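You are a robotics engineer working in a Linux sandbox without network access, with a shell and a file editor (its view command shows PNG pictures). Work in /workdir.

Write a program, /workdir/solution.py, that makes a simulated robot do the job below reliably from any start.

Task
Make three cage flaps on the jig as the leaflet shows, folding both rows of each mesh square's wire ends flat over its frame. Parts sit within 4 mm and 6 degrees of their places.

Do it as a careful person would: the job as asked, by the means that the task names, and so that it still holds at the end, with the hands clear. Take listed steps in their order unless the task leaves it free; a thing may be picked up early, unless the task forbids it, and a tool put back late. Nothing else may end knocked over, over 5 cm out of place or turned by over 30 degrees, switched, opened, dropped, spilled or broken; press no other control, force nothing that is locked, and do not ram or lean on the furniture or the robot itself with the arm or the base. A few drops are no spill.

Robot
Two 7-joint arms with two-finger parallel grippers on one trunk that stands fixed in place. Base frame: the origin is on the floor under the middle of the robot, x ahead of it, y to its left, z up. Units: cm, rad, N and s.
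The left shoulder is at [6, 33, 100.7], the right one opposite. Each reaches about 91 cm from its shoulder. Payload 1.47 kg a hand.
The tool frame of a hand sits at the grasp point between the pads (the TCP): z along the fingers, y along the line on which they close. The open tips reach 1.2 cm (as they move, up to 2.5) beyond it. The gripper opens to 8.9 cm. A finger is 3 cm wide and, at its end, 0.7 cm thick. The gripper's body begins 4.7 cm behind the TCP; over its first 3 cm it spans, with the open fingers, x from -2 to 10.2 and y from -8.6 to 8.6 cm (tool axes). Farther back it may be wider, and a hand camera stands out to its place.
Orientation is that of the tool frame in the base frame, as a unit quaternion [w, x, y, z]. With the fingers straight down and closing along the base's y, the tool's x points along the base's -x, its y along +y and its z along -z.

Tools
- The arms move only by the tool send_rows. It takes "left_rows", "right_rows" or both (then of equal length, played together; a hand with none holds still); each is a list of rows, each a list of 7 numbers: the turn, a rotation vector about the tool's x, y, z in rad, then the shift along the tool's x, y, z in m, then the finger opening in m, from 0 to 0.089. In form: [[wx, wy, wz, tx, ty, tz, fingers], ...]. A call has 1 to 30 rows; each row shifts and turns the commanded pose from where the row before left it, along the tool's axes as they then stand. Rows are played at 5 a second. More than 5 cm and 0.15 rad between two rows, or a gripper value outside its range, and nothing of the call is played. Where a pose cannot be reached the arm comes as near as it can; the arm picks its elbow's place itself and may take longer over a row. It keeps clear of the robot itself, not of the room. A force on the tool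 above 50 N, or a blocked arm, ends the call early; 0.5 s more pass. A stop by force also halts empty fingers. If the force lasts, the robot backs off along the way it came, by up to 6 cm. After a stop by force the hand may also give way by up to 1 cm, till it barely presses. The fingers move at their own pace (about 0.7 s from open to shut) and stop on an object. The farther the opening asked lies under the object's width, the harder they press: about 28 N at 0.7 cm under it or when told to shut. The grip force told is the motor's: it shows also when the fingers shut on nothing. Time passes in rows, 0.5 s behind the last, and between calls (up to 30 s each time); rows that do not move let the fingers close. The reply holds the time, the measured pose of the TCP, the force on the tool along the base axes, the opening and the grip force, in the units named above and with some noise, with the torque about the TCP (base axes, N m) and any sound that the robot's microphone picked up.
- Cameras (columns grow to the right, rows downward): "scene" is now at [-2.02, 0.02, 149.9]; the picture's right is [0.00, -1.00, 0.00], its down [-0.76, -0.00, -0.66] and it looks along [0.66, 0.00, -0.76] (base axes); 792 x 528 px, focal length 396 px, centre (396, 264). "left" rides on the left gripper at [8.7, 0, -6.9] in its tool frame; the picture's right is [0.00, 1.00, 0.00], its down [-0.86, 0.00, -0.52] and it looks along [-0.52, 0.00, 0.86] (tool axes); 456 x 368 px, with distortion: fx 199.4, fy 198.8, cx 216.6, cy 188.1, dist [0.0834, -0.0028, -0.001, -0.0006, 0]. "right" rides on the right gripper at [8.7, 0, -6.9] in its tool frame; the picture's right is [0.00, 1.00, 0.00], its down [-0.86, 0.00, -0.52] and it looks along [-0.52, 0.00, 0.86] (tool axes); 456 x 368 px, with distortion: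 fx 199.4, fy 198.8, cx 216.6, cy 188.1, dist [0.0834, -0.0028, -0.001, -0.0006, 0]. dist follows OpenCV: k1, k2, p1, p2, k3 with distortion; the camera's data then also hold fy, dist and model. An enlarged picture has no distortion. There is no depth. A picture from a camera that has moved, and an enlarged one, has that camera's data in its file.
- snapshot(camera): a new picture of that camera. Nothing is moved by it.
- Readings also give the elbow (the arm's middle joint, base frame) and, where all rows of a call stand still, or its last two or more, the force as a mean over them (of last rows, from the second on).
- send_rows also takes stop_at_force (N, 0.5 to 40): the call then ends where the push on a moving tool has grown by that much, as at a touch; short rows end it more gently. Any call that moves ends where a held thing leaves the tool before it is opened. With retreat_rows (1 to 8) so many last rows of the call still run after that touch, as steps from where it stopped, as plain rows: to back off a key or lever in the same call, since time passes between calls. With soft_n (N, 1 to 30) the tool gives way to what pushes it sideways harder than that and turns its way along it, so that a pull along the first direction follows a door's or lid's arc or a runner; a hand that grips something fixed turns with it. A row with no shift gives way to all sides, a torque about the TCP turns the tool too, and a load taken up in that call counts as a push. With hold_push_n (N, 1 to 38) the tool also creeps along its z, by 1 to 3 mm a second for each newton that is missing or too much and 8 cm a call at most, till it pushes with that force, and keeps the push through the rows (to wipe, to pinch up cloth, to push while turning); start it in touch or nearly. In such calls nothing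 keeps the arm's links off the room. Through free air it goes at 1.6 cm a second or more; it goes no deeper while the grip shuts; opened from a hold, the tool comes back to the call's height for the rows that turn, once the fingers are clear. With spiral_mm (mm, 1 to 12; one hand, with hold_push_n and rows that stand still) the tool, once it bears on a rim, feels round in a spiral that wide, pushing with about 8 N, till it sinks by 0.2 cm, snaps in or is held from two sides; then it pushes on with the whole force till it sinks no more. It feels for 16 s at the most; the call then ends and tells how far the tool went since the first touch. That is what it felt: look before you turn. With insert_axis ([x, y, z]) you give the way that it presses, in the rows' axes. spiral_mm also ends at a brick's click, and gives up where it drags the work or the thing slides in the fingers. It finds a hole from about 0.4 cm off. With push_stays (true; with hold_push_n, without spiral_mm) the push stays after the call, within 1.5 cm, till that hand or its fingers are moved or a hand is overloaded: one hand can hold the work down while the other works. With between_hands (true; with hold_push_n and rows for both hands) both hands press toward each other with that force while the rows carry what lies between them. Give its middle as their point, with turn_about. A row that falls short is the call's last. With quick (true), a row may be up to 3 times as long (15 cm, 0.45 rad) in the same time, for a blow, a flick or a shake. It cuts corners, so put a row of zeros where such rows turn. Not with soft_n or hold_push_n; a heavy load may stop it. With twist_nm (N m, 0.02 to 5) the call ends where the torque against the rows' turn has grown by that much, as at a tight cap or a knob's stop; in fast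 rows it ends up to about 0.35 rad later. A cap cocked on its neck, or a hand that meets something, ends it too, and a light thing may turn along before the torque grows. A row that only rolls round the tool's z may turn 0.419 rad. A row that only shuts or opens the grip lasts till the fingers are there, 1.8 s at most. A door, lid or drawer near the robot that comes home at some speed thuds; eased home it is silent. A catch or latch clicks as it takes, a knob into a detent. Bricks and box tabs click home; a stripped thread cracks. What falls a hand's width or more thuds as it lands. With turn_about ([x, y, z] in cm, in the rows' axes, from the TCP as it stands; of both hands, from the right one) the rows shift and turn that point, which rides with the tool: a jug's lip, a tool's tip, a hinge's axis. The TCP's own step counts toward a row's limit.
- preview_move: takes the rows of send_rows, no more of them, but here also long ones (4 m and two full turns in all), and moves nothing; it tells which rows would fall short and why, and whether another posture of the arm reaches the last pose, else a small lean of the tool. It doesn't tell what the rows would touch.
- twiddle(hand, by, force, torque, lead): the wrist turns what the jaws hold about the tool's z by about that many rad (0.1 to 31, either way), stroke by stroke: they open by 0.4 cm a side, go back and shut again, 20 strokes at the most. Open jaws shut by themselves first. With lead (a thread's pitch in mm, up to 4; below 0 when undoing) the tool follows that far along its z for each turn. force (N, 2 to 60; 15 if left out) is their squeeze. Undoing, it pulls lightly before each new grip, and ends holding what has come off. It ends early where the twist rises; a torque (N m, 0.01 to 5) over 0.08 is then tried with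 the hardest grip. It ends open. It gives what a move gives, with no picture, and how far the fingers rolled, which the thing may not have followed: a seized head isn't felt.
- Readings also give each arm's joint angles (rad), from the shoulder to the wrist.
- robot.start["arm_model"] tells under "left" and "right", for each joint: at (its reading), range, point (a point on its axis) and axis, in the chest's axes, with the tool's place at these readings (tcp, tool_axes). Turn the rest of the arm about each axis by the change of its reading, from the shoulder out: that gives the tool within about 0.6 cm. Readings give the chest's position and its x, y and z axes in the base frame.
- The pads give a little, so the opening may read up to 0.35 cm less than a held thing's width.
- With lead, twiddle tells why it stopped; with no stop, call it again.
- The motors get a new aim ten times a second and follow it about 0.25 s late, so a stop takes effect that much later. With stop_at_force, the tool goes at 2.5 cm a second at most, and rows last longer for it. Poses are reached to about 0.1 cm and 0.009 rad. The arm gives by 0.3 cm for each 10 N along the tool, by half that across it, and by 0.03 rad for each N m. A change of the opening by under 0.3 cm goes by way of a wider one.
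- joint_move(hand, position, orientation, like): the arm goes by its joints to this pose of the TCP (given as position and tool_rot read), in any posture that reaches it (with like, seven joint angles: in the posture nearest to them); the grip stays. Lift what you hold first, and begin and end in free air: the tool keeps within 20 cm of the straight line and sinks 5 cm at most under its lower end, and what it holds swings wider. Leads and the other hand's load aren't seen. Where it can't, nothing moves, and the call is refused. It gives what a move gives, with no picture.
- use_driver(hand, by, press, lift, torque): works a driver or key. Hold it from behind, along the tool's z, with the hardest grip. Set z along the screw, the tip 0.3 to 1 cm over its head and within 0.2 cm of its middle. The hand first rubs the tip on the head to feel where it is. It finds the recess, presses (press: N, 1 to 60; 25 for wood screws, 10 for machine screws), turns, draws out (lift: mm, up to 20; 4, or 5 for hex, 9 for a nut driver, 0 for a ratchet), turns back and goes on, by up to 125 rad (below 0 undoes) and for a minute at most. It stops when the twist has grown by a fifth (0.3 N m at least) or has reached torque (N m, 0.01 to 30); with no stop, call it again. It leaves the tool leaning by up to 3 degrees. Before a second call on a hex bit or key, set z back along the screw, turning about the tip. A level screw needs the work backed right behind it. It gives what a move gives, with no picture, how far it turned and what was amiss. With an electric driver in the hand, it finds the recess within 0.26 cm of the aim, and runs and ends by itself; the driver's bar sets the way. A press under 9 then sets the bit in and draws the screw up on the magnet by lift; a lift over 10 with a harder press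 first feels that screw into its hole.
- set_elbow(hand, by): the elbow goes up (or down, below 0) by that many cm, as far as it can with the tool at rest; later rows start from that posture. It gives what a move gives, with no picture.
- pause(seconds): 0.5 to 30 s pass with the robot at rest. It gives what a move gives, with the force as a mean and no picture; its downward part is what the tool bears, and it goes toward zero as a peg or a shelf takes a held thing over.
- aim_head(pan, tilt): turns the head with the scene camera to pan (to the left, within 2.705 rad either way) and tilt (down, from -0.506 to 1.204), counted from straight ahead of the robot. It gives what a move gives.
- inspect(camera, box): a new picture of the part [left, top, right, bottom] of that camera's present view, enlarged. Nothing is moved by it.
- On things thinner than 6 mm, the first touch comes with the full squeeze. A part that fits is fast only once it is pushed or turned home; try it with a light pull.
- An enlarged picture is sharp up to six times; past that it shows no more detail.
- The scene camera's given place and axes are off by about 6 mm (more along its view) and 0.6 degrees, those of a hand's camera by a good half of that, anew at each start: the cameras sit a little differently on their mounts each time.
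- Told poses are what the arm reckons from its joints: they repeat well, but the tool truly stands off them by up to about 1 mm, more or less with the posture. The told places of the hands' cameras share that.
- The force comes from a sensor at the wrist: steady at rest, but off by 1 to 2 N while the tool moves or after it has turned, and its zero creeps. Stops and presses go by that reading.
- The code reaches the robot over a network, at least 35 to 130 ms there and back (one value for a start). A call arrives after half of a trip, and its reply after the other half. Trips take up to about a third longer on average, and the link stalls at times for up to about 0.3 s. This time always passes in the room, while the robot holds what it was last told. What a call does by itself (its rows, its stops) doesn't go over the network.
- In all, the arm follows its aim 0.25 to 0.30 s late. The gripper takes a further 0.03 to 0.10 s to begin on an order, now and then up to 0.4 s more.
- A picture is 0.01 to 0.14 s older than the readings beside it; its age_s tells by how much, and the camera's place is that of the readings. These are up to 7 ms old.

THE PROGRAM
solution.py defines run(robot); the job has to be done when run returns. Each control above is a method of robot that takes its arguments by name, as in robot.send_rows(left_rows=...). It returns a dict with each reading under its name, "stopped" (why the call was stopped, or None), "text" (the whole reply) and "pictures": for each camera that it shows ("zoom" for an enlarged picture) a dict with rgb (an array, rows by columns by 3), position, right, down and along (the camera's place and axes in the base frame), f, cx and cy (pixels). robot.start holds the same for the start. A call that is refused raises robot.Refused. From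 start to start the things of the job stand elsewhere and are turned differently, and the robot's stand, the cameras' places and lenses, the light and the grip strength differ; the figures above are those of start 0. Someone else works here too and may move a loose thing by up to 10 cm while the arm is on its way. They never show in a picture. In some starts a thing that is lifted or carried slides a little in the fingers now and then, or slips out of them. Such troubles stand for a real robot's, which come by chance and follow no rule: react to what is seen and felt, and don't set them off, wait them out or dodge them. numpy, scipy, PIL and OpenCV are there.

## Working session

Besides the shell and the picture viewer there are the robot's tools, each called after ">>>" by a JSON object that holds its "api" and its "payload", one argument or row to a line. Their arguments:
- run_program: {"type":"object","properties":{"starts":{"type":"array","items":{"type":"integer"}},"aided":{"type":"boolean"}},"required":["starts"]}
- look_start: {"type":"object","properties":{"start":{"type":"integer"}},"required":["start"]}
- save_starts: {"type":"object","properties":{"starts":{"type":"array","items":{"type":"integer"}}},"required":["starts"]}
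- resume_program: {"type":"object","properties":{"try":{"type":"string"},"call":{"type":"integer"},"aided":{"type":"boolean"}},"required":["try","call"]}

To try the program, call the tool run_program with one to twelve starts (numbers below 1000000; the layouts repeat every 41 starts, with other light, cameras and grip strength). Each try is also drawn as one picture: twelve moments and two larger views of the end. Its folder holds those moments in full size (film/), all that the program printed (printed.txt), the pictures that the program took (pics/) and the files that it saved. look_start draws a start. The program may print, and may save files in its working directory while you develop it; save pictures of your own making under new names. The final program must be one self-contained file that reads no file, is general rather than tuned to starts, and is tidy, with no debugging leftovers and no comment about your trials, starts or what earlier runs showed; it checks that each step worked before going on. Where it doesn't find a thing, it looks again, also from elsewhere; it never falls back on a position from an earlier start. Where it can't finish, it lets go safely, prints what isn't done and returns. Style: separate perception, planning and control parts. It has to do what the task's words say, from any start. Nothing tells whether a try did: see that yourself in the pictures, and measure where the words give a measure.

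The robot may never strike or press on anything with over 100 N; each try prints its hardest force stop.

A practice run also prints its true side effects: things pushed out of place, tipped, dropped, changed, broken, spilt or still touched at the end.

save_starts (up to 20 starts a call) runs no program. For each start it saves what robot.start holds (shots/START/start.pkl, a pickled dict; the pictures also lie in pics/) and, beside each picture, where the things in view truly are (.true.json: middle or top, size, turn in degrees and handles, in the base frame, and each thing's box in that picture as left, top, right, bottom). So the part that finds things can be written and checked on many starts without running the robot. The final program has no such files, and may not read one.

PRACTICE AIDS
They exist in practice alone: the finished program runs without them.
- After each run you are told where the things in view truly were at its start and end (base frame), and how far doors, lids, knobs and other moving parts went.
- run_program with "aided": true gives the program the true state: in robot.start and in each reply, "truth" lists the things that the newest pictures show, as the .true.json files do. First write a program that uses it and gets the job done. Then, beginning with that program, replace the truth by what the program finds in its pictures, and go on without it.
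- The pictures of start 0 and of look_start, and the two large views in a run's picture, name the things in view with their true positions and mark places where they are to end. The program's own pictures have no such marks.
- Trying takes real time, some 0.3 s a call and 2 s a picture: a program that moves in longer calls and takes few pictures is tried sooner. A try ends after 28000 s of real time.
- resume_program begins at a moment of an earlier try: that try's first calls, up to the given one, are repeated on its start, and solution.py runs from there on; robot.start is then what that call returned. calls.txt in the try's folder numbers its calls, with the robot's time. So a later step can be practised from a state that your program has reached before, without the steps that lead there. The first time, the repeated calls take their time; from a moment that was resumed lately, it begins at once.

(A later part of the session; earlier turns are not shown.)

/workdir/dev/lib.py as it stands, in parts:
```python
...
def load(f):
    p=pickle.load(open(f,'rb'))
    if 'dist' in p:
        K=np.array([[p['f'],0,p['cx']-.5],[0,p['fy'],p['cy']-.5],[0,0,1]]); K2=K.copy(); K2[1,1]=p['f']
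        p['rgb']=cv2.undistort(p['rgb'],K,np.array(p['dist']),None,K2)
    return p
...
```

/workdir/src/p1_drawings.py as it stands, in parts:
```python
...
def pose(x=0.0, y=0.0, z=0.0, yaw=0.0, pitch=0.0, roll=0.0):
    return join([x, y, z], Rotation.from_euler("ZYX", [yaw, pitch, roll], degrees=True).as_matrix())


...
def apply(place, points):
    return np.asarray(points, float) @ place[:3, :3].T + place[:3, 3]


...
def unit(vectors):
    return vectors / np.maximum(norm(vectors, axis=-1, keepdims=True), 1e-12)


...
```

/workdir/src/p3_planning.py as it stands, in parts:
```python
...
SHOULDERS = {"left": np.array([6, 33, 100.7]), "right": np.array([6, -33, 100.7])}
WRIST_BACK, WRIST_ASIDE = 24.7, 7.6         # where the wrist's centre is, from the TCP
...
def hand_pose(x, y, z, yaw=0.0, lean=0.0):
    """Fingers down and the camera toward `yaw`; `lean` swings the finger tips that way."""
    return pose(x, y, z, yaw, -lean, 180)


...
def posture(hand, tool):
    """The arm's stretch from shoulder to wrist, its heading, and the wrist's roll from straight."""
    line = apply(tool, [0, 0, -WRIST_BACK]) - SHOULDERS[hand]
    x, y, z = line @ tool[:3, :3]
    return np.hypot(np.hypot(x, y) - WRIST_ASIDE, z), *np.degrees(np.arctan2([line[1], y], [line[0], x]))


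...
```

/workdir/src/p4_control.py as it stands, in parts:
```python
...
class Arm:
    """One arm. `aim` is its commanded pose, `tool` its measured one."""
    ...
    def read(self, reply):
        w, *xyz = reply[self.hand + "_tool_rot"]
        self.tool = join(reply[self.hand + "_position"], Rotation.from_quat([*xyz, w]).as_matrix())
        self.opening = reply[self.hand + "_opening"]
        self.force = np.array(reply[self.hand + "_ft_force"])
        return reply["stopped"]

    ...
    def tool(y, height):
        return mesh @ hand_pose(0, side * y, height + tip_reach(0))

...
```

```bash
cd /workdir; cat src/p2_perception.py; cat dev/hooks.py dev/few.py dev/build.sh dev/lg.sh
```

```text
# ======================================================================================
# Perception: drawings are matched against colour cues in calibrated pictures
# ======================================================================================

# Each cue is high on one material; beside it stands the least contrast that counts.
CUES = {
    "mesh": (lambda r, g, b: np.log(g) - 2 * np.log(r), 0.22),
    "steel": (lambda r, g, b: (b - np.median(b / g) * g)
              / cv2.GaussianBlur(np.maximum(r, g), (0, 0), 6), 0.05),
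    "plate": (lambda r, g, b: np.log(r / g), 0.12),
    "block": (lambda r, g, b: np.log(g / r), 0.12),
    "top": (lambda r, g, b: 2 * np.log(g) - np.log(r), 0.2),
    "brass": (lambda r, g, b: np.log(g / b), 0.2),
    "finger": (lambda r, g, b: -(r + g) / np.percentile(r + g, 80), 0.1),
}


class View:
    """One picture without distortion, with its camera and the parts that fingers hide."""

    def __init__(self, picture, mount_error=(0, 0, 0), screens=()):
        self.rgb = np.asarray(picture["rgb"], np.float32) + 8
        self.axes = np.array([picture["right"], picture["down"], picture["along"]], float)
        self.origin = np.asarray(picture["position"], float) + np.dot(mount_error, self.axes)
        self.focal = picture["f"]
        self.centre = np.array([picture["cx"], picture["cy"]]) - 0.5
        self.cues = {}
        self.clear = np.pad(np.ones(np.subtract(self.rgb.shape[:2], 8), np.uint8), 4)
        for solid in screens:
            cv2.fillConvexPoly(self.clear, cv2.convexHull(self.pixels(solid).astype(np.int32)), 0)

    def depth(self, points):
        return (points - self.origin) @ self.axes[2]

    def pixels(self, points):
        seen = (points - self.origin) @ self.axes.T
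        return seen[..., :2] / np.maximum(seen[..., 2:], 0.5) * self.focal + self.centre

    def rays(self, pixels):
        return np.c_[(pixels - self.centre) / self.focal, np.ones(len(pixels))] @ self.axes

    def cue(self, name):
        if name not in self.cues:
            image = CUES[name][0](*np.moveaxis(self.rgb, 2, 0)).astype(np.float32)
            self.cues[name] = cv2.GaussianBlur(image, (0, 0), 0.8)
        return self.cues[name]

    def shows(self, points):
        return sample(self.clear, self.pixels(points), cv2.BORDER_CONSTANT) > 0


def sample(image, pixels, border=cv2.BORDER_REPLICATE):
    grid = np.clip(pixels, -9, 9999).astype(np.float32).reshape(len(pixels), -1, 2)
    return cv2.remap(image, grid, None, cv2.INTER_LINEAR, borderMode=border).reshape(pixels.shape[:-1])


@dataclass
class Marks:
    """Points on the wires (radius above 0) or on the outline of a thing."""
    cue: str
    points: np.ndarray
    directions: np.ndarray
    radius: float = 0.0


@dataclass
class Match:
    """A fitted pose, with how many of the marks were in view and how many were found."""
    place: np.ndarray
    seen: int
    found: int

    @property
    def share(self):
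        return self.found / max(self.seen, 1)

    @property
    def merit(self):
        return 2 * self.found - self.seen


def outlines(view, place, solids, cue, step):
    """Marks on the outlines that convex solids have in this view."""
    rings = []
    for solid in solids:
        points = apply(place, solid)
        if view.depth(points).min() > 2:
            order = cv2.convexHull(view.pixels(points).astype(np.float32), returnPoints=False)[:, 0]
            rings.append(solid[[*order, order[0]]])
    return [Marks(cue, *spread(rings, step))] if rings else []


def contrast(view, marks, place, reach):
    """Scans across every mark. Gives the scanned pixels, their offsets in cm, the lines'
    directions in the picture, and at each pixel a smooth and a strict measure of contrast."""
    points = apply(place, marks.points)
    pixels = view.pixels(points)
    along = unit(view.pixels(points + 0.01 * marks.directions @ place[:3, :3].T) - pixels)
    shown = view.shows(points)
    scale = view.focal / max(np.median(view.depth(points[shown] if shown.any() else points)), 5)
    flank = round(2 * (marks.radius * scale + (2.5 if marks.radius else 1.5)))
    count = int(2 * reach * scale) + 2 + flank
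    steps = np.arange(-count, count + 1) / 2
    scan = pixels[:, None] + steps[:, None] * (along[:, ::-1] * [1, -1])[:, None]
    levels = ndimage.gaussian_filter1d(sample(view.cue(marks.cue), scan), 0.1 + marks.radius * scale)
    before, middle, after = levels[:, :-2 * flank], levels[:, flank:-flank], levels[:, 2 * flank:]
    smooth = middle - (before + after) / 2 if marks.radius else before - after
    strict = middle - np.maximum(before, after) if marks.radius else smooth
    least = CUES[marks.cue][1]
    return scan[:, flank:-flank], steps[flank:-flank] / scale, along, smooth / least, strict / least


def trace(view, marks, place, reach):
    """Looks for each mark within `reach`. Gives the marks found, the normal of the plane
    through the camera on which each must lie, and the number of marks in view."""
    scan, offsets, along, smooth, strict = contrast(view, marks, place, reach)
    peaks = (smooth[:, 1:-1] >= smooth[:, :-2]) & (smooth[:, 1:-1] > smooth[:, 2:]) & (strict[:, 1:-1] > 1)
    worth = peaks * np.minimum(strict[:, 1:-1], 3) * np.exp(-(offsets[1:-1] / offsets[-1]) ** 2)
    shown = view.shows(apply(place, marks.points))
    hits = np.flatnonzero(shown & peaks.any(1))
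    best = worth[hits].argmax(1) + 1
    low, top, high = (smooth[hits, best + k] for k in (-1, 0, 1))
    fraction = 0.5 * (high - low) / (2 * top - low - high)
    pixels = scan[hits, best] + fraction[:, None] * (scan[hits, best + 1] - scan[hits, best])
    normals = unit(np.cross(view.rays(pixels), view.rays(pixels + along[hits])))
    return marks.points[hits], normals, int(shown.sum())


FREE, NEAR = (3, 3, 3, 20, 20, 20), (0.15, 0.15, 0.15, 1.5, 1.5, 1.5)


def fit(view, drawing, guess, reach, slack=FREE, finest=0.08):
    """Pulls a drawing from a guessed pose onto the picture. `slack` tells how far the guess
    may be off, along and about the base axes; `drawing(view, pose)` gives lists of marks."""
    place = guess
    trust = 1 / np.maximum(np.r_[slack[:3], np.radians(slack[3:])], 1e-5) ** 2
    for span in (reach, *np.geomspace(reach, finest, 4), finest):
        traces = [trace(view, marks, place, span) for marks in drawing(view, place)]
        seen = sum(t[2] for t in traces)
        if sum(len(t[0]) for t in traces) < 6:
            return Match(guess, seen, 0)
        points, normals = (np.concatenate([t[k] for t in traces]) for k in (0, 1))
        for _ in range(3):
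            moved = apply(place, points)
            misses = (normals * (moved - view.origin)).sum(1)
            weights = 1 / (0.04 + span / 4) ** 2 / (1 + (misses / (0.6 * span)) ** 2) ** 2
            slopes = np.c_[normals, np.cross(moved - place[:3, 3], normals)]
            drift = np.r_[place[:3, 3] - guess[:3, 3], turn_between(guess, place)]
            step = -np.linalg.solve(slopes.T * weights @ slopes + np.diag(trust),
                                    slopes.T @ (weights * misses) + trust * drift)
            place = join(place[:3, 3] + step[:3], Rotation.from_rotvec(step[3:]).as_matrix() @ place[:3, :3])
    return Match(place, seen, len(points))


def top_view(view, cue, plane, size, cell):
    """The cue as seen square on to a plane, and which cells of it the picture shows."""
    x, y = (np.mgrid[:size, :size] - size // 2) * cell
    points = apply(plane, np.dstack([x, y, 0 * x]))
    blur = 0.4 * cell * view.focal / norm(plane[:3, 3] - view.origin)
    return sample(cv2.GaussianBlur(view.cue(cue), (0, 0), blur), view.pixels(points)), view.shows(points)


def ridges(image, level):
    """Thin bright lines as complex numbers: the strength, at twice the line's direction."""
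    image = cv2.GaussianBlur(image, (0, 0), 1.0)
    xx, yy, xy = (cv2.Sobel(image, -1, *order) / 4 for order in ((0, 2), (2, 0), (1, 1)))
    line = (xx - yy) + 2j * xy
    strength = np.clip(np.minimum(abs(line), -(xx + yy)), 0, None)
    return line / (abs(line) + 1e-9) * np.tanh(strength / (0.5 * level))


def search(images, planes, cell, points, weights, yaws, radius, count):
    """Slides a template of weighted points over top views, at every yaw. Complex weights
    stand for lines and turn with it. Gives the poses of the `count` best separate peaks."""
    size = images[0].shape[0]
    spectra = fft.fft2(np.array(images, np.complex64))
    inside = norm(np.mgrid[:size, :size] - size // 2, axis=0) * cell <= radius
    best, which = np.full((size, size), -np.inf), np.zeros((2, size, size))
    for yaw in yaws:
        template = np.zeros((size, size), np.complex64)
        cells = np.rint(apply(pose(yaw=yaw), points)[:, :2] / cell).astype(int)
        spin = np.exp(2j * np.radians(yaw)) if np.iscomplexobj(weights) else 1
        np.add.at(template, tuple(cells.T), weights * spin)
        scores = fft.ifft2(spectra * fft.fft2(template).conj()).real
        better = inside & (scores.max(0) > best)
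        best[better] = scores[:, better].max(0)
        which[0, better], which[1, better] = scores[:, better].argmax(0), yaw
    peaks = np.argwhere(inside & (best == ndimage.maximum_filter(best, 25)))
    peaks = peaks[np.argsort(-best[tuple(peaks.T)])[:count]]
    return [planes[int(which[0, i, j])] @ pose((i - size // 2) * cell, (j - size // 2) * cell, 0, which[1, i, j])
            for i, j in peaks]


def search_wires(view, marks, planes, yaws, radius, count):
    cell = 0.125
    near = norm(marks.points, axis=1) < 8
    points, directions = marks.points[near], marks.directions[near]
    size = fft.next_fast_len(int(2 * (radius + norm(points, axis=1).max()) / cell))
    tops = [top_view(view, marks.cue, plane @ pose(z=points[:, 2].mean()), size, cell) for plane in planes]
    images = [ridges(image, CUES[marks.cue][1]) * shown for image, shown in tops]
    return search(images, planes, cell, points, (directions[:, 0] + 1j * directions[:, 1]) ** 2,
                  yaws, radius, count)


GRID_MARKS = Marks("mesh", *spread(MESH_GRID, 0.55), MESH_WIRE)
FRAME_MARKS = Marks("steel", *spread([FRAME_LINE], 0.3), FRAME_WIRE)


def row_marks(side, angle):
    return Marks("mesh", *spread(row_lines(side, angle, 0.2), 0.2), MESH_WIRE)


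def row_angles(view, place):
    """How far the left and the right row of a mesh are folded (None where a row does not show)."""
    usual = np.median(contrast(view, GRID_MARKS, place, 0)[3][:, 2])
    angles, result = np.arange(-30, 108, 3), []
    for side in SIDES:
        scores = []
        for angle in angles:
            marks = Marks("mesh", *spread(row_lines(side, angle, 0.45), 0.1), MESH_WIRE)
            *_, smooth, strict = contrast(view, marks, place, 0)
            lenient = (1.4 * smooth - 0.4 * strict)[view.shows(apply(place, marks.points)), 2]
            scores.append(np.tanh(lenient / usual / 1.5).sum() / max(len(lenient), 8))
        scores = ndimage.gaussian_filter1d(scores, 1)
        result.append(int(angles[scores.argmax()]) if scores.max() > 0.2 else None)
    return result


def mesh_drawing(angles=(0, 0)):
    marks = [GRID_MARKS] + [row_marks(side, angle) for side, angle in zip(SIDES, angles)]
    return lambda view, place: marks


def grid_drawing(view, place):
    return [GRID_MARKS]


def frame_drawing(view, place):
    return [FRAME_MARKS]


def station_drawing(view, place):
    return outlines(view, place, [BLOCK_TOP], "top", 0.3) + outlines(view, place, POSTS, "brass", 0.2)


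def jig_drawing(view, place):
    return (outlines(view, place, [apply(station, BLOCK) for station in STATIONS], "block", 0.8)
            + outlines(view, place, [PLATE], "plate", 0.8))


def finger_drawing(opening):
    tip, pad = tip_reach(opening), opening / 2
    edges = np.array([[(-0.9, pad, tip), (0.9, pad, tip)],
                      [(1.4, pad + 0.27, tip), (1.4, pad + 0.57, tip)],
                      [(1.5, pad + 0.7, tip - 0.3), (1.5, pad + 0.7, tip - 1.5)],
                      [(-1.5, pad, tip - 2.2), (-1.5, pad, tip - 0.6)]])
    pieces = [np.linspace(*(edge * [1, side, 1])[::side], 9) for side in SIDES for edge in edges]
    marks = [Marks("finger", *spread(pieces, 1))]
    return lambda view, place: marks


def fit_mesh(view, guess, slack=FREE, least=45):
    """Fits a mesh. Its grid also fits a pitch aside or a quarter turned, so these are tried too."""
    drawing = mesh_drawing()
    best = fit(view, drawing, guess, 0.5, slack)
    moves = [pose(yaw=90)] + [pose(*step) for step in MESH_PITCH * np.r_[np.eye(2), -np.eye(2)]]
    while best.share > 0.35:
        rival = max((fit(view, drawing, best.place @ move, 0.2, slack) for move in moves),
                    key=lambda match: match.merit)
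        if rival.merit <= best.merit + 4:
            break
        best = rival
    return best if best.found >= least and best.share >= 0.6 else None


def fit_frame(view, guess, slack=FREE, least=40):
    match = max((fit(view, frame_drawing, guess, reach, slack) for reach in (0.6, 1.5)),
                key=lambda match: match.merit)
    return match if match.found >= least and match.share >= 0.75 else None


def fit_station(view, guess, doubt):
    """Fits one block of the jig; from places around the guess too, if that may be far off."""
    slack = (doubt, doubt, doubt, 0.3, 0.3, 1.5 * doubt)
    best = fit(view, station_drawing, guess, 0.6, slack)
    if best.share < 0.7 and doubt > 1:
        around = np.linspace(-3, 3, 6)
        best = max([best] + [fit(view, station_drawing, shifted(guess, step), 0.9, slack)
                             for step in corners(around, around, [0])], key=lambda match: match.found)
    return best if best.found >= 50 and best.share >= 0.55 else None


def find_parts(view, kind, planes, radius, count, slack=FREE):
    """All parts of a kind that lie near one of the planes, within `radius` of its origin."""
    marks, turn, fit_part = {"mesh": (GRID_MARKS, 90, fit_mesh), "frame": (FRAME_MARKS, 360, fit_frame)}[kind]
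    guesses = search_wires(view, marks, planes, np.arange(0, turn, 3), radius, count)
    return distinct([fit_part(view, guess, slack) for guess in guesses])


def distinct(matches):
    """The matches, best first, without failures and without second sightings of one thing."""
    kept = []
    for match in sorted(filter(None, matches), key=lambda match: -match.merit):
        if all(apart(match.place, other.place)[0] > 4 for other in kept):
            kept.append(match)
    return kept


def guess_bench(view):
    """The bench's rough pose from a wide picture: a red plate with three pale blocks on it."""
    def within(solid, margin):
        return ((points >= solid.min(0) - margin) & (points <= solid.max(0) + margin))[:, :2].all(1)

    points = corners(np.arange(-11, 19), np.arange(-22, 24), [0])
    blocks = np.any([within(apply(station, BLOCK), 0) for station in STATIONS], axis=0)
    red, rim = within(PLATE, 0) & ~blocks & ~within(BACK_RAIL, 1), ~within(PLATE, 0)
    weights = 2 * red / red.sum() - blocks / blocks.sum() - rim / rim.sum()
    sight = view.axes[2]
    planes = [pose(*(view.origin + sight * (z - view.origin[2]) / sight[2]), np.degrees(np.arctan2(*sight[1::-1])))
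              for z in range(56, 101, 4)]
    images = [top_view(view, "plate", plane, 320, 0.5)[0] for plane in planes]
    images = [np.clip(image - np.median(image), -0.4, 0.4) for image in images]
    guesses = search(images, planes, 0.5, points, weights, np.arange(-75, 76, 5), 55, 3)
    matches = [fit(view, jig_drawing, guess @ pose(z=-2), 3, (6, 6, 6, 0, 0, 8), 0.35) for guess in guesses]
    best = max(matches, key=lambda match: match.found)
    return best.place if best.found > 100 else None


def mount_error(view, tool, opening):
    """By how much a hand camera sits off its told place (its own axes), from its view of the fingers."""
    guesses = [shifted(tool, step @ view.axes) for step in corners((-0.5, 0, 0.5), (-0.5, 0, 0.5), (-1, 0, 1))]
    best = max((fit(view, finger_drawing(opening), guess, 0.7, (2, 2, 2, 0, 0, 0)) for guess in guesses),
               key=lambda match: match.found)
    return view.axes @ (tool - best.place)[:3, 3] if best.found >= 56 else None


# ---------------- dev hooks (not part of the final file) ----------------
import pickle, time, sys
np.set_printoptions(precision=2, suppress=True, linewidth=200)
_LOG=open('log.txt','w'); _S={'n':0,'truth':None,'clock':0,'call':0}
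def L(*a): print(f"[{_S['call']} {_S['clock']:.0f}]",*a,file=_LOG,flush=True)
def six(T): return np.r_[T[:3,3],Rotation.from_matrix(T[:3,:3]).as_euler('ZYX',degrees=True)].round(2).tolist()
def _near(P,rad=9):
    o=[]
    for t in _S['truth'] or []:
        c=np.array(t['centre'])
        if 'frame' in t['name']: c=apply(pose(*c,t['yaw']+90),[-7.16,-.28,0]).round(2)
        if norm(c[:2]-P[:2])<rad and t['name'][-4:] in('uare','rame','ends'):
            o.append(f"row{t['now']}" if 'now' in t else f"{t['name'].split()[-1]}{c.tolist()}{t['yaw']+90},{t['tilt']}")
    return ' '.join(o)
class _Robot:
    def __init__(s,r): s.r=r; s.Refused=r.Refused; s.start=r.start
    def __getattr__(s,k):
        f=getattr(s.r,k)
        def g(**kw):
            _S['call']+=1
            try: r=f(**kw)
            except s.Refused as e: L('REFUSED',k,kw if k!='send_rows' else '',e); raise
            _S['clock']=r.get('clock',_S['clock'])
            if r.get('truth'): _S['truth']=r['truth']
            if k in('send_rows','joint_move'):
                h=kw.get('hand') or ('left' if 'left_rows' in kw else 'right')
                L('   .',k[:4],h[0],len(kw.get(h+'_rows',[])),{a:b for a,b in kw.items() if a in('stop_at_force','hold_push_n')} or '',r[h+'_position'],'F',r[h+'_ft_force'],'o',r[h+'_opening'],r[h+'_grasp_force'],np.round(r[h+'_joint angles'],1).tolist(),(r['stopped'] or '')[:150])
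            return r
        return g
_vi=View.__init__
def _v(s,picture,mount_error=(0,0,0),screens=()):
    _vi(s,picture,mount_error,screens); _S['n']+=1
    pickle.dump(({k:v for k,v in picture.items() if k!='rgb'},mount_error,screens,_S['truth'],cv2.imencode('.png',picture['rgb'])[1]),open(f"v{_S['n']:03d}.pkl",'wb'))
View.__init__=_v
def _wrap(name,after):
    f=getattr(Job,name)
    def g(s,*a,**k):
        try: r=f(s,*a,**k)
        except Mishap as e:
            if not getattr(e,'told',0): L('MISHAP in',name,e); e.told=1
            raise
        after(s,r,*a); return r
    setattr(Job,name,g)
_g=lambda p:p and (p.hand,p.part.kind,six(p.part.place)[:4],'->',round(p.station.place[1,3],1),'w',p.grasp.width,six(p.grasp.taken@pose(roll=180)),round(p.cost,2))
_wrap('set_up',lambda s,r:L('bench',six(s.bench),[a.mount_error for a in s.arms.values()]))
_wrap('survey',lambda s,r:L('survey',_S['n'],[(p.kind,six(p.place)[:4]) for p in s.loose]))
_wrap('sweep',lambda s,r,*a:L('sweep',_S['n'],[six(p) for p in r],_near(a[1],18)))
_wrap('next_transfer',lambda s,r,*a:L('plan',_g(r)))
_wrap('line_up',lambda s,r,*a:L('lined',_g(r)))
_wrap('watch',lambda s,r,arm,st,*a:L(' watch',_S['n'],six(st.place)))
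_wrap('spot',lambda s,r,arm,p,*a:L(' spot',_S['n'],r,six(p.place),'inhand',six(inv(arm.tool@pose(roll=180))@p.place) if arm.trail else '',_near(p.place[:3,3],6)))
_wrap('lay',lambda s,r,arm,p:L('LAID',p.part.kind,six(inv(p.station.place)@p.part.place)))
_wrap('check',lambda s,r,st:L('CHECK',_S['n'],r,[six(inv(st.place)@p.place) for p in st.parts.values()],_near(st.place[:3,3],6)))
_wrap('fold',lambda s,r,st:L('FOLDED'))
_wrap('step',lambda s,r:None)
_run=run
def run(robot):
    t=time.process_time(); _run(_Robot(robot)); L('cpu',time.process_time()-t)
MOST_MISHAPS=10
#!/bin/bash
# build.sh [extra dev files]: solution.py = src + extras
cd /workdir; cat src/p*.py "$@" > solution.py; python3 -m py_compile solution.py
#!/bin/bash
# lg.sh run from to [v]: log lines between two call numbers
awk -v a=$2 -v b=$3 '{n=substr($1,2)+0; if(n>=a&&n<=b)print}' /workdir/runs/$1/log.txt | sed -E "s/ \[(-?[0-9.]+, ){6}-?[0-9.]+\]//; s/np.float64//g; s/, /,/g; s/'stop_at_force'/s/; s/'hold_push_n'/h/; s/ +\. send/ ./" | ( [ -n "$4" ] && cat || sed -E 's/ row-?0\.0//g' ) | cut -c1-${W:-210}
```

```bash
cd /workdir; ls runs | tail -20; ls runs/022_start11 runs/022_start11/film | head -60; bash dev/lg.sh 022_start11 58 72
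```

```text
017_start4
018_start1
018_start4
018_start7
019_start1
020_start1
021_start0
021_start2
021_start3
021_start5
021_start6
021_start8
022_start10
022_start11
022_start12
022_start13
022_start14
022_start15
022_start16
022_start9
runs/022_start11:
calls.txt
film
film.png
log.txt
pics
printed.txt
solution.py
v001.pkl
v002.pkl
v003.pkl
v004.pkl
v005.pkl
v006.pkl
v007.pkl
v008.pkl
v009.pkl
v010.pkl
v011.pkl
v012.pkl
v013.pkl
v014.pkl
v015.pkl
v016.pkl
v017.pkl
v018.pkl
v019.pkl
v020.pkl
v021.pkl
v022.pkl
v023.pkl
v024.pkl
v025.pkl
v026.pkl

runs/022_start11/film:
00_0s.png
01_10s.png
02_21s.png
03_31s.png
04_44s.png
05_55s.png
06_72s.png
07_86s.png
08_99s.png
09_112s.png
10_127s.png
11_141s.png
[58 67] . r 2  [50.51,-41.55,86.22] F [-0.2,0.2,0.2] o 8.89 0.1 
[59 68]    . join r 0  [53.44,-39.29,86.24] F [-0.1,0.1,0.1] o 8.89 0.0 
[60 69] . r 3  [53.38,-39.32,82.4] F [-0.1,0.1,0.1] o 8.89 0.1 
[62 70]  watch 17 [53.04,-38.95,78.22,-44.71,-0.06,0.01]
[62 70]  spot 17 True [53.0,-39.01,78.21,-44.65,-0.07,-0.1] inhand  
[62 70] LAID mesh [0.01,-0.07,-0.02,0.05,-0.01,-0.11]
[62 70] plan ('right','mesh',[25.73,-52.47,75.23,-44.36],'->',(-30.1),'w',7.35,[0.0,0.0,1.89,0.0,0.0,-0.0],(1.41))
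[63 72] . r 3  [53.42,-39.32,86.26] F [-0.3,0.2,0.0] o 8.89 0.0 
[64 74]    . join r 0  [28.14,-54.53,89.02] F [-0.1,0.0,0.2] o 8.89 0.1 stopped (right hand): the arm was blocked (forearm on something outside); the commanded pose is now the measured one
[64 74] MISHAP in line_up stopped (right hand): the arm was blocked (forearm on something outside); the commanded pose is now the measured one
[65 77]    . join r 0  [28.06,-54.06,89.25] F [-0.4,-0.4,-0.3] o 8.89 0.1 stopped (right hand): the arm was blocked (forearm on something outside); the commanded pose is now the measured one
[65 77] MISHAP in sweep stopped (right hand): the arm was blocked (forearm on something outside); the commanded pose is now the measured one
[65 77] plan ('right','mesh',[25.73,-52.47,75.23,-44.36],'->',(-30.1),'w',7.35,[0.0,0.0,1.89,0.0,0.0,-0.0],(1.41))
[66 79]    . join r 0  [27.19,-53.98,88.53] F [-0.1,0.1,0.0] o 8.89 0.0 stopped (right hand): the arm was blocked (forearm on something outside); the commanded pose is now the measured one
[66 79] MISHAP in line_up stopped (right hand): the arm was blocked (forearm on something outside); the commanded pose is now the measured one
[67 81]    . join r 0  [22.19,-48.97,93.75] F [0.1,0.2,0.1] o 8.89 0.0 
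[68 82] . r 2  [22.19,-48.97,93.75] F [-0.1,0.1,0.0] o 8.89 0.0 
[70 83] sweep 18 [[25.77,-52.48,75.39,-44.27,-0.69,-0.09]] 
[70 83] plan ('right','mesh',[25.77,-52.48,75.39,-44.27],'->',(-30.1),'w',7.35,[0.0,0.0,1.89,0.0,0.0,-0.0],(1.41))
[71 86]    . join r 0  [25.12,-48.74,91.99] F [-0.3,0.3,0.0] o 8.89 0.0 stopped (right hand): the arm was blocked (forearm on something outside); the commanded pose is now the measured one
[71 86] MISHAP in line_up stopped (right hand): the arm was blocked (forearm on something outside); the commanded pose is now the measured one
[72 87]    . join r 0  [22.26,-48.97,93.77] F [0.0,0.1,0.7] o 8.89 0.1 
```

View /workdir/runs/022_start11/film.png

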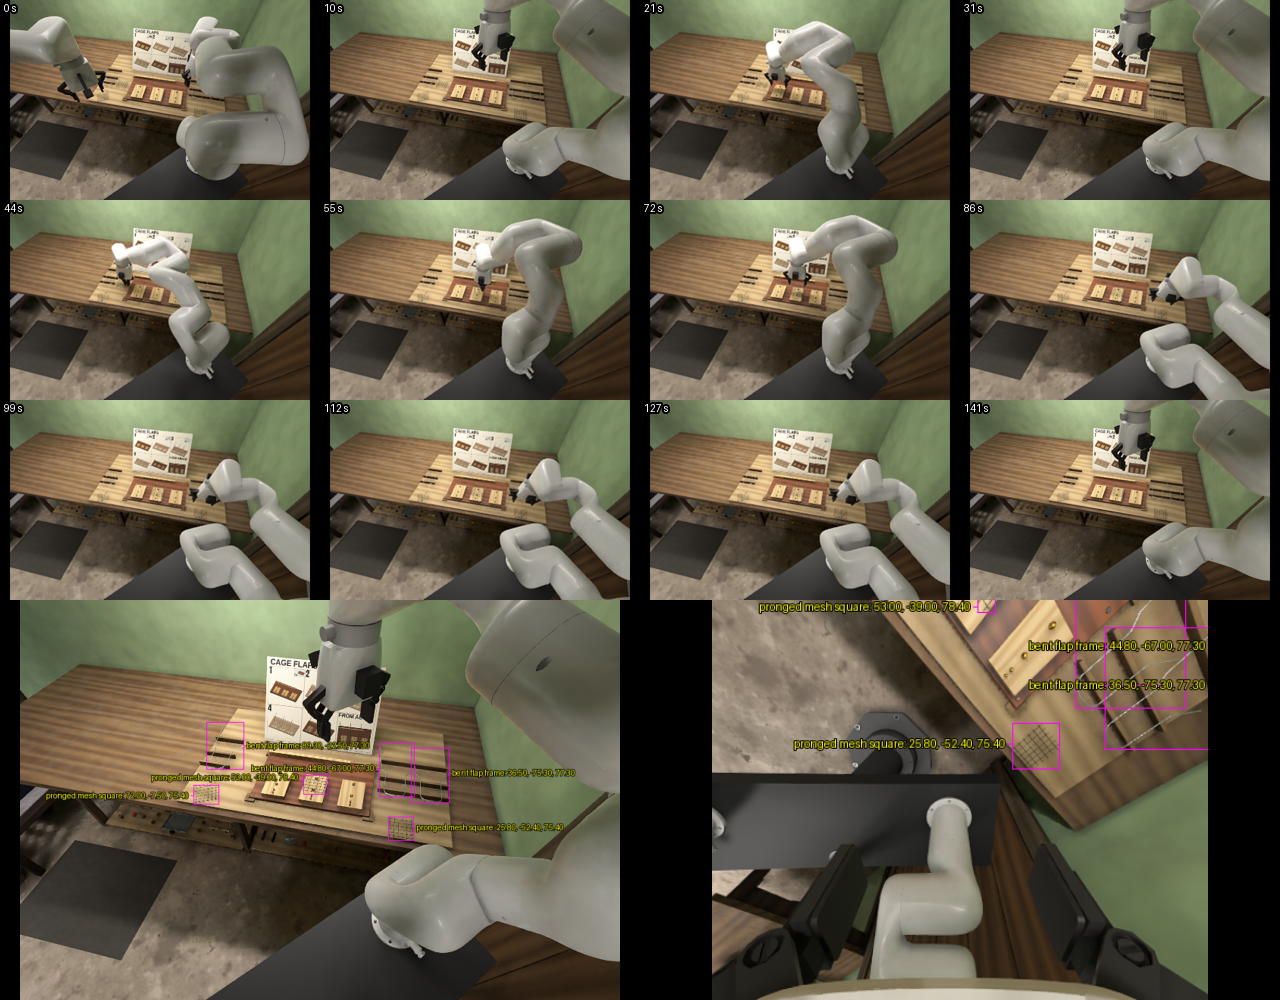

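```bash
cd /workdir; grep -E '^\[(59|63|64|65|66|67|71|72) ' runs/022_start11/log.txt | cut -c1-200; ls shots; python3 -c "
import pickle,pprint
s=pickle.load(open('shots/11/start.pkl','rb'))
pprint.pprint(s['arm_model'],width=200)
print([k for k in s])
"; python3 -c "
import json
for t in json.load(open('/workdir/shots/11/pics/000_scene.true.json')): print(t)
" 2>&1 | cut -c1-260 | head -40
```

```text
[59 68]    . join r 0  [53.44, -39.29, 86.24] F [-0.1, 0.1, 0.1] o 8.89 0.0 [-0.0, 0.2, -0.1, 2.2, 0.0, 0.8, 0.6] 
[63 72]    . send r 3  [53.42, -39.32, 86.26] F [-0.3, 0.2, 0.0] o 8.89 0.0 [-0.0, 0.2, -0.1, 2.2, 0.0, 0.8, 0.6] 
[64 74]    . join r 0  [28.14, -54.53, 89.02] F [-0.1, 0.0, 0.2] o 8.89 0.1 [0.1, -0.7, -0.8, 2.7, -0.6, 1.0, 0.6] stopped (right hand): the arm was blocked (forearm on something outside); the command
[64 74] MISHAP in line_up stopped (right hand): the arm was blocked (forearm on something outside); the commanded pose is now the measured one
[65 77]    . join r 0  [28.06, -54.06, 89.25] F [-0.4, -0.4, -0.3] o 8.89 0.1 [0.0, -0.7, -0.8, 2.7, -0.6, 1.0, 0.6] stopped (right hand): the arm was blocked (forearm on something outside); the comma
[65 77] MISHAP in sweep stopped (right hand): the arm was blocked (forearm on something outside); the commanded pose is now the measured one
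[65 77] plan ('right', 'mesh', [25.73, -52.47, 75.23, -44.36], '->', np.float64(-30.1), 'w', 7.35, [0.0, 0.0, 1.89, 0.0, 0.0, -0.0], np.float64(1.41))
[66 79]    . join r 0  [27.19, -53.98, 88.53] F [-0.1, 0.1, 0.0] o 8.89 0.0 [0.0, -0.7, -0.8, 2.7, -0.6, 1.0, 0.5] stopped (right hand): the arm was blocked (forearm on something outside); the command
[66 79] MISHAP in line_up stopped (right hand): the arm was blocked (forearm on something outside); the commanded pose is now the measured one
[67 81]    . join r 0  [22.19, -48.97, 93.75] F [0.1, 0.2, 0.1] o 8.89 0.0 [-0.8, -1.5, -0.0, 3.2, -0.0, 1.1, 0.0] 
[71 86]    . join r 0  [25.12, -48.74, 91.99] F [-0.3, 0.3, 0.0] o 8.89 0.0 [-0.3, -1.1, -0.6, 3.0, -0.4, 1.1, 0.3] stopped (right hand): the arm was blocked (forearm on something outside); the comman
[71 86] MISHAP in line_up stopped (right hand): the arm was blocked (forearm on something outside); the commanded pose is now the measured one
[72 87]    . join r 0  [22.26, -48.97, 93.77] F [0.0, 0.1, 0.7] o 8.89 0.1 [-0.8, -1.5, -0.0, 3.2, -0.0, 1.1, 0.0] 
0
1
10
11
12
13
14
15
16
17
18
19
2
20
21
22
23
24
25
26
27
3
4
5
6
7
8
9
{'left': {'at': [0.50929, 0.20124, 0.23998, 1.5317, -0.0473, 1.41546, -2.38778],
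          'axis': [[0.0, 0.0, -1.0], [0.4876, 0.8731, 0.0], [-0.1745, 0.0975, -0.9798], [0.6769, 0.7345, -0.0475], [-0.7213, 0.6748, 0.1557], [0.6831, 0.7303, -0.0008], [0.0013, -0.0001, 1.0]],
          'point': [[6.0, 33.0, 0.0], [6.0, 33.0, 0.0], [11.11, 30.14, 28.71], [14.87, 26.62, 27.69], [40.71, 2.95, 30.0], [40.71, 2.95, 30.0], [46.25, -2.24, 20.29]],
          'range': [[-3.05433, 3.05433], [-2.02458, 2.05949], [-3.05433, 3.05433], [-0.05236, 3.15905], [-3.05433, 3.05433], [-1.65806, 3.10669], [-3.05433, 3.05433]],
          'slides': [False, False, False, False, False, False, False],
          'tcp': [46.23, -2.23, 5.31],
          'tool_axes': [[-1.0, -0.0018, 0.0013], [-0.0018, 1.0, 0.0001], [-0.0013, 0.0001, -1.0]]},
 'right': {'at': [-1.00671, -0.66357, 0.39095, 2.45865, 0.24522, 1.3158, 2.38709],
           'axis': [[0.0, 0.0, 1.0], [0.845, 0.5347, 0.0], [-0.3294, 0.5205, 0.7878], [0.6208, 0.748, -0.2347], [0.7045, -0.6636, -0.2516], [0.6857, 0.7279, 0.0002], [0.0007, -0.0003, -1.0]],
           'point': [[6.0, -33.0, 0.0], [6.0, -33.0, 0.0], [-3.65, -17.75, 23.08], [0.08, -19.91, 26.07], [26.88, -42.57, 24.73], [26.88, -42.57, 24.73], [32.42, -47.78, 15.03]],
           'range': [[-3.05433, 3.05433], [-2.02458, 2.05949], [-3.05433, 3.05433], [-0.05236, 3.15905], [-3.05433, 3.05433], [-1.65806, 3.10669], [-3.05433, 3.05433]],
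           'slides': [False, False, False, False, False, False, False],
           'tcp': [32.43, -47.79, 0.05],
           'tool_axes': [[-1.0, 0.001, -0.0007], [0.001, 1.0, -0.0003], [0.0007, -0.0003, -1.0]]}}
['stopped', 'text', 'clock', 'left_position', 'left_tool_rot', 'left_ft_force', 'left_wrist_torque', 'left_opening', 'left_grasp_force', 'left_joint angles', 'left_elbow', 'right_position', 'right_tool_rot', 'right_ft_force', 'right_wrist_torque', 'right_opening', 'right_grasp_force', 'right_joint angles', 'right_elbow', 'chest position', 'chest axes', 'head pan, tilt', 'pictures', 'arm_model']
time_s
things
```

```bash
cd /workdir; python3 -c "
import json
d=json.load(open('/workdir/shots/11/pics/000_scene.true.json'))
for t in d['things']: print(t)
" 2>&1 | cut -c1-260 | grep -v "wire ends" | head -30; ls runs/022_start11/pics | head; cat dev/lib.py | head -60; python3 - <<'E'
import cv2,numpy as np
a=[cv2.imread(f'/workdir/shots/{s}/pics/000_scene.png') for s in (7,11)]
b=[cv2.resize(cv2.imread(f'/workdir/shots/{s}/pics/000_right.png'),(792,639)) for s in (7,11)]
cv2.imwrite('/tmp/m.png',np.vstack([np.hstack(a),np.hstack(b)]))
E
```

```text
{'name': 'pronged mesh square', 'centre': [72.0, -7.5, 75.4], 'size': [7.3, 8.0, 0.5], 'yaw': -19.0, 'tilt': 0, 'foot_top_z': [75.2, 75.7], 'box': [229, 244, 262, 269]}
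{'name': 'bent flap frame', 'centre': [89.3, -22.5, 77.3], 'size': [13.2, 26.0, 0.3], 'yaw': -135.0, 'tilt': 0, 'foot_top_z': [77.2, 77.4], 'box': [246, 161, 295, 223]}
{'name': 'pronged mesh square', 'centre': [75.7, -23.3, 75.4], 'size': [7.3, 8.0, 0.5], 'yaw': -135.0, 'tilt': 0, 'foot_top_z': [75.2, 75.7], 'box': [280, 211, 314, 234]}
{'name': 'bent flap frame', 'centre': [44.8, -67.0, 77.3], 'size': [13.2, 26.0, 0.3], 'yaw': -135.0, 'tilt': 0, 'foot_top_z': [77.1, 77.5], 'box': [476, 210, 509, 259]}
{'name': 'pronged mesh square', 'centre': [25.8, -52.4, 75.4], 'size': [7.3, 8.0, 0.5], 'yaw': 46.0, 'tilt': 0, 'foot_top_z': [75.2, 75.7], 'box': [486, 286, 519, 311]}
{'name': 'bent flap frame', 'centre': [36.5, -75.3, 77.3], 'size': [13.2, 26.0, 0.3], 'yaw': -135.0, 'tilt': 0, 'foot_top_z': [77.2, 77.4], 'box': [528, 252, 557, 267]}
{'name': 'flap jig', 'centre': [56.0, -40.8, 77.1], 'size': [39.5, 23.0, 3.9], 'yaw': -135.0, 'tilt': 0, 'foot_top_z': [75.2, 79.1], 'box': [303, 197, 468, 287]}
{'name': 'cage flap job board', 'centre': [62.6, -48.4, 75.6], 'size': [88.0, 54.0, 3.2], 'yaw': -135.0, 'tilt': 0, 'foot_top_z': [74.0, 77.2], 'box': [207, 143, 568, 313]}
000_left.json
000_left.png
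000_right.json
000_right.png
000_scene.json
000_scene.png
002_left.json
002_left.png
004_right.json
004_right.png
import pickle,glob,time,sys,os
from PIL import Image
for _f in sorted(glob.glob('/workdir/src/p*.py')): exec(compile(open(_f).read(),_f,'exec'))
np.set_printoptions(precision=3,suppress=True,linewidth=170)
LAY=pickle.load(open('/workdir/dev/layouts.pkl','rb'))
def load(f):
    p=pickle.load(open(f,'rb'))
    if 'dist' in p:
        K=np.array([[p['f'],0,p['cx']-.5],[0,p['fy'],p['cy']-.5],[0,0,1]]); K2=K.copy(); K2[1,1]=p['f']
        p['rgb']=cv2.undistort(p['rgb'],K,np.array(p['dist']),None,K2)
    return p
def toolof(p,h):
    st=p['read']; q=st[h+'_tool_rot']; return join(st[h+'_position'],Rotation.from_quat(q[1:]+q[:1]).as_matrix())
def bench_true(s):
    L=LAY[s%41]; a=float(L['a']); a=np.degrees(a) if abs(a)<3.2 else a
    return pose(L['J'][0],L['J'][1],75.2,a)@pose(-3.525,-0.68)
def true_pose(t):
    c=t['centre']; T=pose(*c,t['yaw']+90)
    return T@pose(0,0,-0.22) if 'mesh' in t['name'] else T@pose(-7.16,-0.28,0)
def overlay(view,items,k=2):
    im=cv2.resize(np.clip(view.rgb-8,0,255).astype(np.uint8),None,fx=k,fy=k,interpolation=cv2.INTER_CUBIC)
    e=cv2.resize(view.clear,None,fx=k,fy=k,interpolation=cv2.INTER_NEAREST); e=e!=cv2.erode(e,np.ones((3,3))); im[e]=(0,128,255)
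    cols=[(255,0,255),(0,255,255),(255,0,0),(0,0,255)]
    for i,(dr,T) in enumerate(items):
        for m in dr(view,T):
            for u in (view.pixels(apply(T,m.points))+.5)*k-.5:
                if abs(u).max()<5000: cv2.circle(im,tuple(int(round(x*4)) for x in u),5,cols[i%4],-1,cv2.LINE_AA,2)
    return im
def sheet(ims,cols,f='/tmp/m.png',w=None):
    if w: ims=[cv2.resize(i,(w,int(i.shape[0]*w/i.shape[1])),interpolation=cv2.INTER_AREA) for i in ims]
    h=max(i.shape[0] for i in ims); w=max(i.shape[1] for i in ims)
    W=np.zeros((h*((len(ims)+cols-1)//cols),w*cols,3),np.uint8)
    for i,im in enumerate(ims): W[i//cols*h:i//cols*h+im.shape[0],i%cols*w:i%cols*w+im.shape[1]]=im
    Image.fromarray(W).save(f)
def six(T): return np.r_[T[:3,3],Rotation.from_matrix(T[:3,:3]).as_euler('ZYX',degrees=True)].round(2)

import copy
MOUNTS=pickle.load(open('/workdir/dev/mounts.pkl','rb'))
def true_view(s,name):
    p=load(f'/workdir/runs/015_start{s}/{name}.pkl'); v=View(p); c=MOUNTS[(s,name[0])]
    v.origin=v.origin+c[:3]@v.axes; v.axes=Rotation.from_rotvec(c[3:]).as_matrix()@v.axes; v.p=p; return v
def rect(v,T,x0,x1,y0,y1,z,ppc,every=1):
    xs=np.arange(x1,x0,-1/ppc); ys=np.arange(y1,y0,-1/ppc); X,Y=np.meshgrid(xs,ys,indexing='ij')
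    uv=v.pixels(apply(T,np.dstack([X,Y,0*X+z]))).astype(np.float32)
    im=np.clip(cv2.remap(v.rgb,uv,None,cv2.INTER_CUBIC)*1.15,0,255).astype(np.uint8); o=im.copy()
    for x in range(int(np.ceil(x0)),int(x1)+1,every):
        r=int(round((x1-x)*ppc)); cv2.line(o,(0,r),(im.shape[1],r),(0,0,255),1)
    for y in range(int(np.ceil(y0)),int(y1)+1,every):
        c=int(round((y1-y)*ppc)); cv2.line(o,(c,0),(c,im.shape[0]),(0,0,255),1)
    im=(im*.8+o*.2).astype(np.uint8)
    for x in range(int(np.ceil(x0)),int(x1)+1,every): cv2.putText(im,str(x),(0,int(round((x1-x)*ppc))),0,.4,(0,255,255))
    for y in range(int(np.ceil(y0)),int(y1)+1,every): cv2.putText(im,str(y),(int(round((y1-y)*ppc)),12),0,.35,(0,255,255))
    return im

def screens(p,hand): return [apply(toolof(p,hand),so) for so in finger_solids(p['read'][hand+'_opening'])]
def vload(run,n):
    d=sorted(glob.glob(f'/workdir/runs/*{run}'))[-1]
    p,e,sc,tr,png=pickle.load(open(f'{d}/v{n:03d}.pkl','rb')); p['rgb']=cv2.imdecode(png,1); v=View(p,e,sc); v.truth=tr; return v
```

View /tmp/m.png

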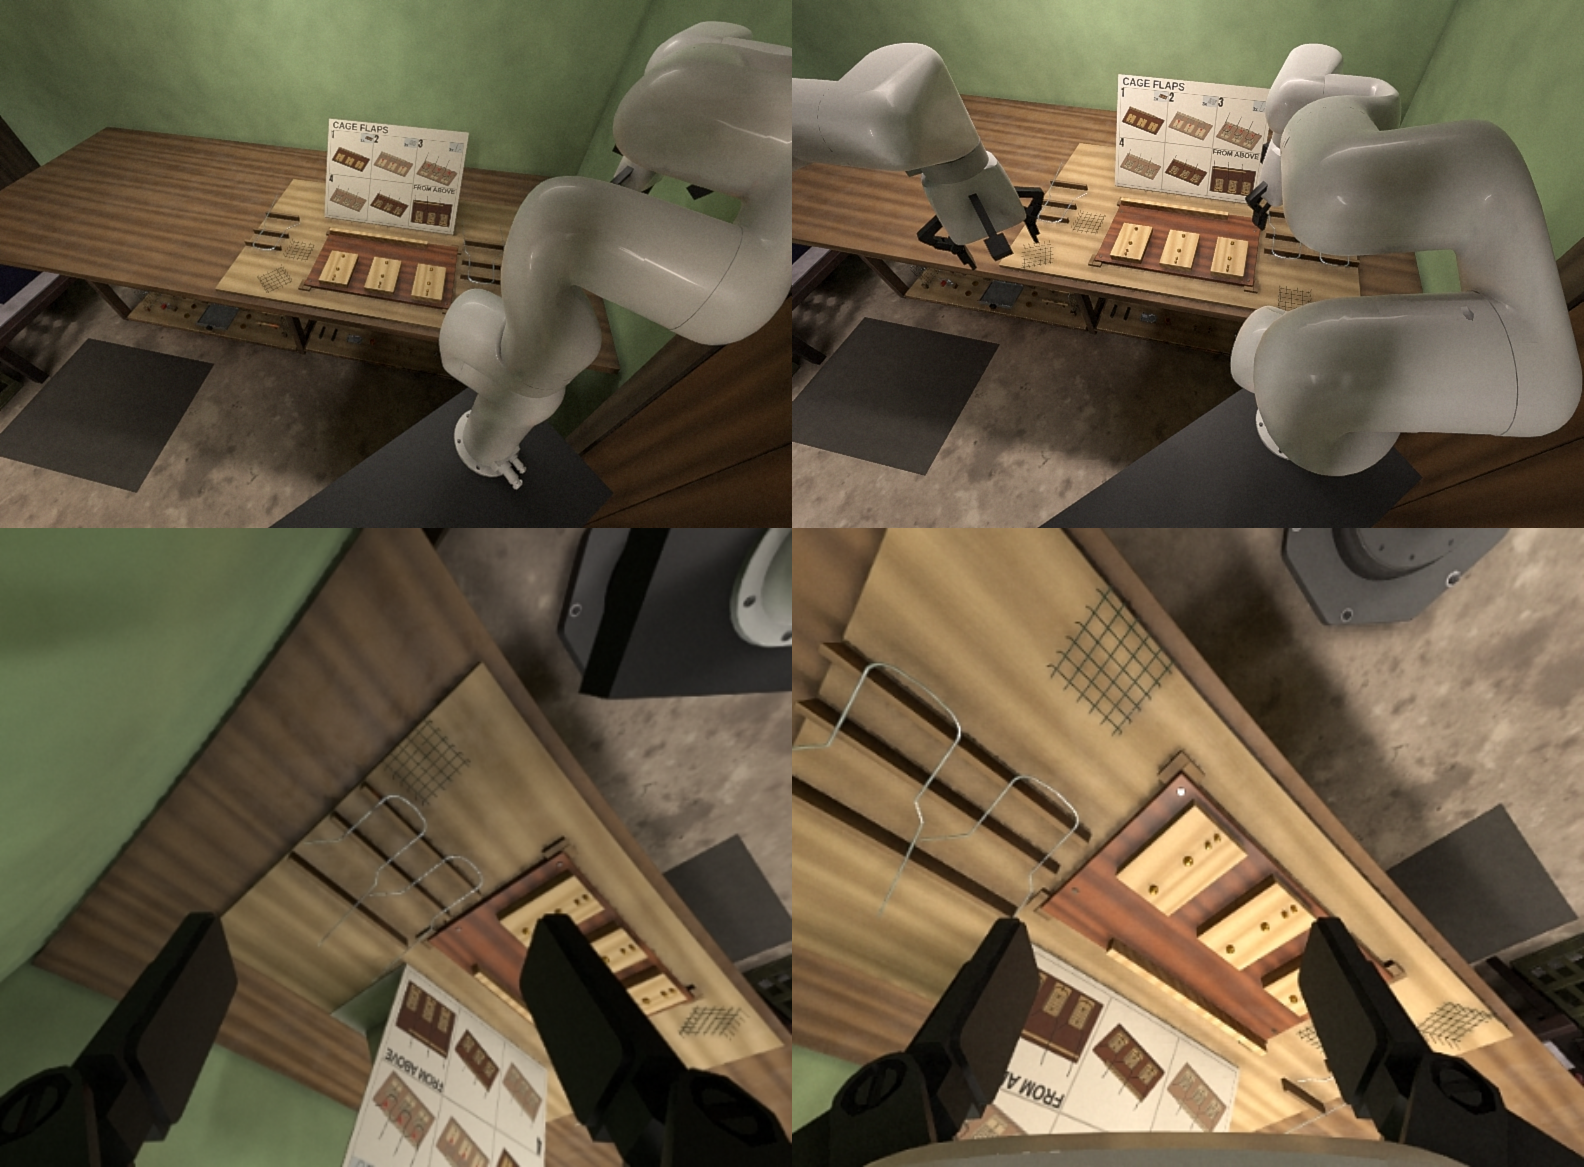

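```bash
cd /workdir; sed -n 60,66p runs/022_start11/calls.txt | cut -c1-200; cat dev/x0.py | head -30; cat > dev/x3.py <<'E'

def upright(hand, tool):
    line = apply(tool, [0, 0, -WRIST_BACK]) - SHOULDERS[hand]
    flat = line - (line @ tool[:3,2]) * tool[:3,2]
    wrist = line - WRIST_ASIDE * unit(flat)
    s = norm(wrist); a,b=29.77,35.12
    elbow = np.pi+0.4-np.arccos(np.clip((a*a+b*b-s*s)/(2*a*b),-1,1))
    sh = np.arccos(wrist[2]/s)-np.arccos(np.clip((a*a+s*s-b*b)/(2*a*s),-1,1))-0.177
    _,h,r=np.radians(posture(hand,tool))
    return [float(v) for v in (h,sh,0,elbow,0,np.pi-sh-elbow,-r)]
def run(robot):
    B=pose(53,-38.9,75.2,-45)
    def show(tag,r): print(tag,r['right_position'],np.round(r['right_joint angles'],2).tolist(),'elbow',apply(inv(B),r['right_elbow']).round(1),r['stopped'])
    arm=Arm(robot,'right')
    def jm(goal,like):
        x, y, z, w = Rotation.from_matrix(goal[:3, :3]).as_quat().tolist()
        print('like',np.round(like,2),'stretch',posture('right',goal)[0])
        try:
            r=robot.joint_move(hand='right', position=goal[:3, 3].tolist(), orientation=[w, x, y, z],like=like); arm.read(r); arm.aim=arm.tool; show('jm',r)
        except robot.Refused as e: print('refused',e)
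    def pv(goal):
        c=inv(arm.aim)@goal
        print('PV',robot.preview_move(right_rows=[np.r_[Rotation.from_matrix(c[:3,:3]).as_rotvec(),c[:3,3]/100,0.08].tolist()])['text'][:400])
    for d in (42,36,33,30):
        g=hand_pose(6+d*.713,-33-d*.701,86.2,-44.4)
        jm(g,upright('right',g))
        if d==36:
            for dd,z in ((33,78),(30,78),(27.7,86.2),(27.7,78),(24,78)):
                print(dd,z); pv(hand_pose(6+dd*.713,-33-dd*.701,z,-44.4))
    g=hand_pose(25.73,-52.47,86.2,-44.4)
    jm(g,upright('right',g))
E
bash dev/build.sh dev/x3.py
```

```text
60 69.3 s send_rows
61 70.4 s pause
62 70.5 s inspect
63 72.1 s send_rows
64 74.0 s joint_move
65 76.7 s joint_move
66 78.8 s joint_move
def prep(robot,y0):
    job=Job(_Robot(robot)); job.bench=pose(64.975,y0,75.2)
    job.stations=[Station(job.bench@d) for d in STATIONS]
    for s in job.stations: s.parts={'mesh':Part('mesh',s.place),'frame':Part('frame',raised(s.place,.3))}
    return job
def rel(arm,st,tag=''):
    p=(inv(st.place)@arm.tool)[:3,3]; L('REL',tag,'x %.2f y %.2f h %.2f o %.2f'%(p[0],p[1],p[2]-tip_reach(arm.opening),arm.opening),arm.force)
```

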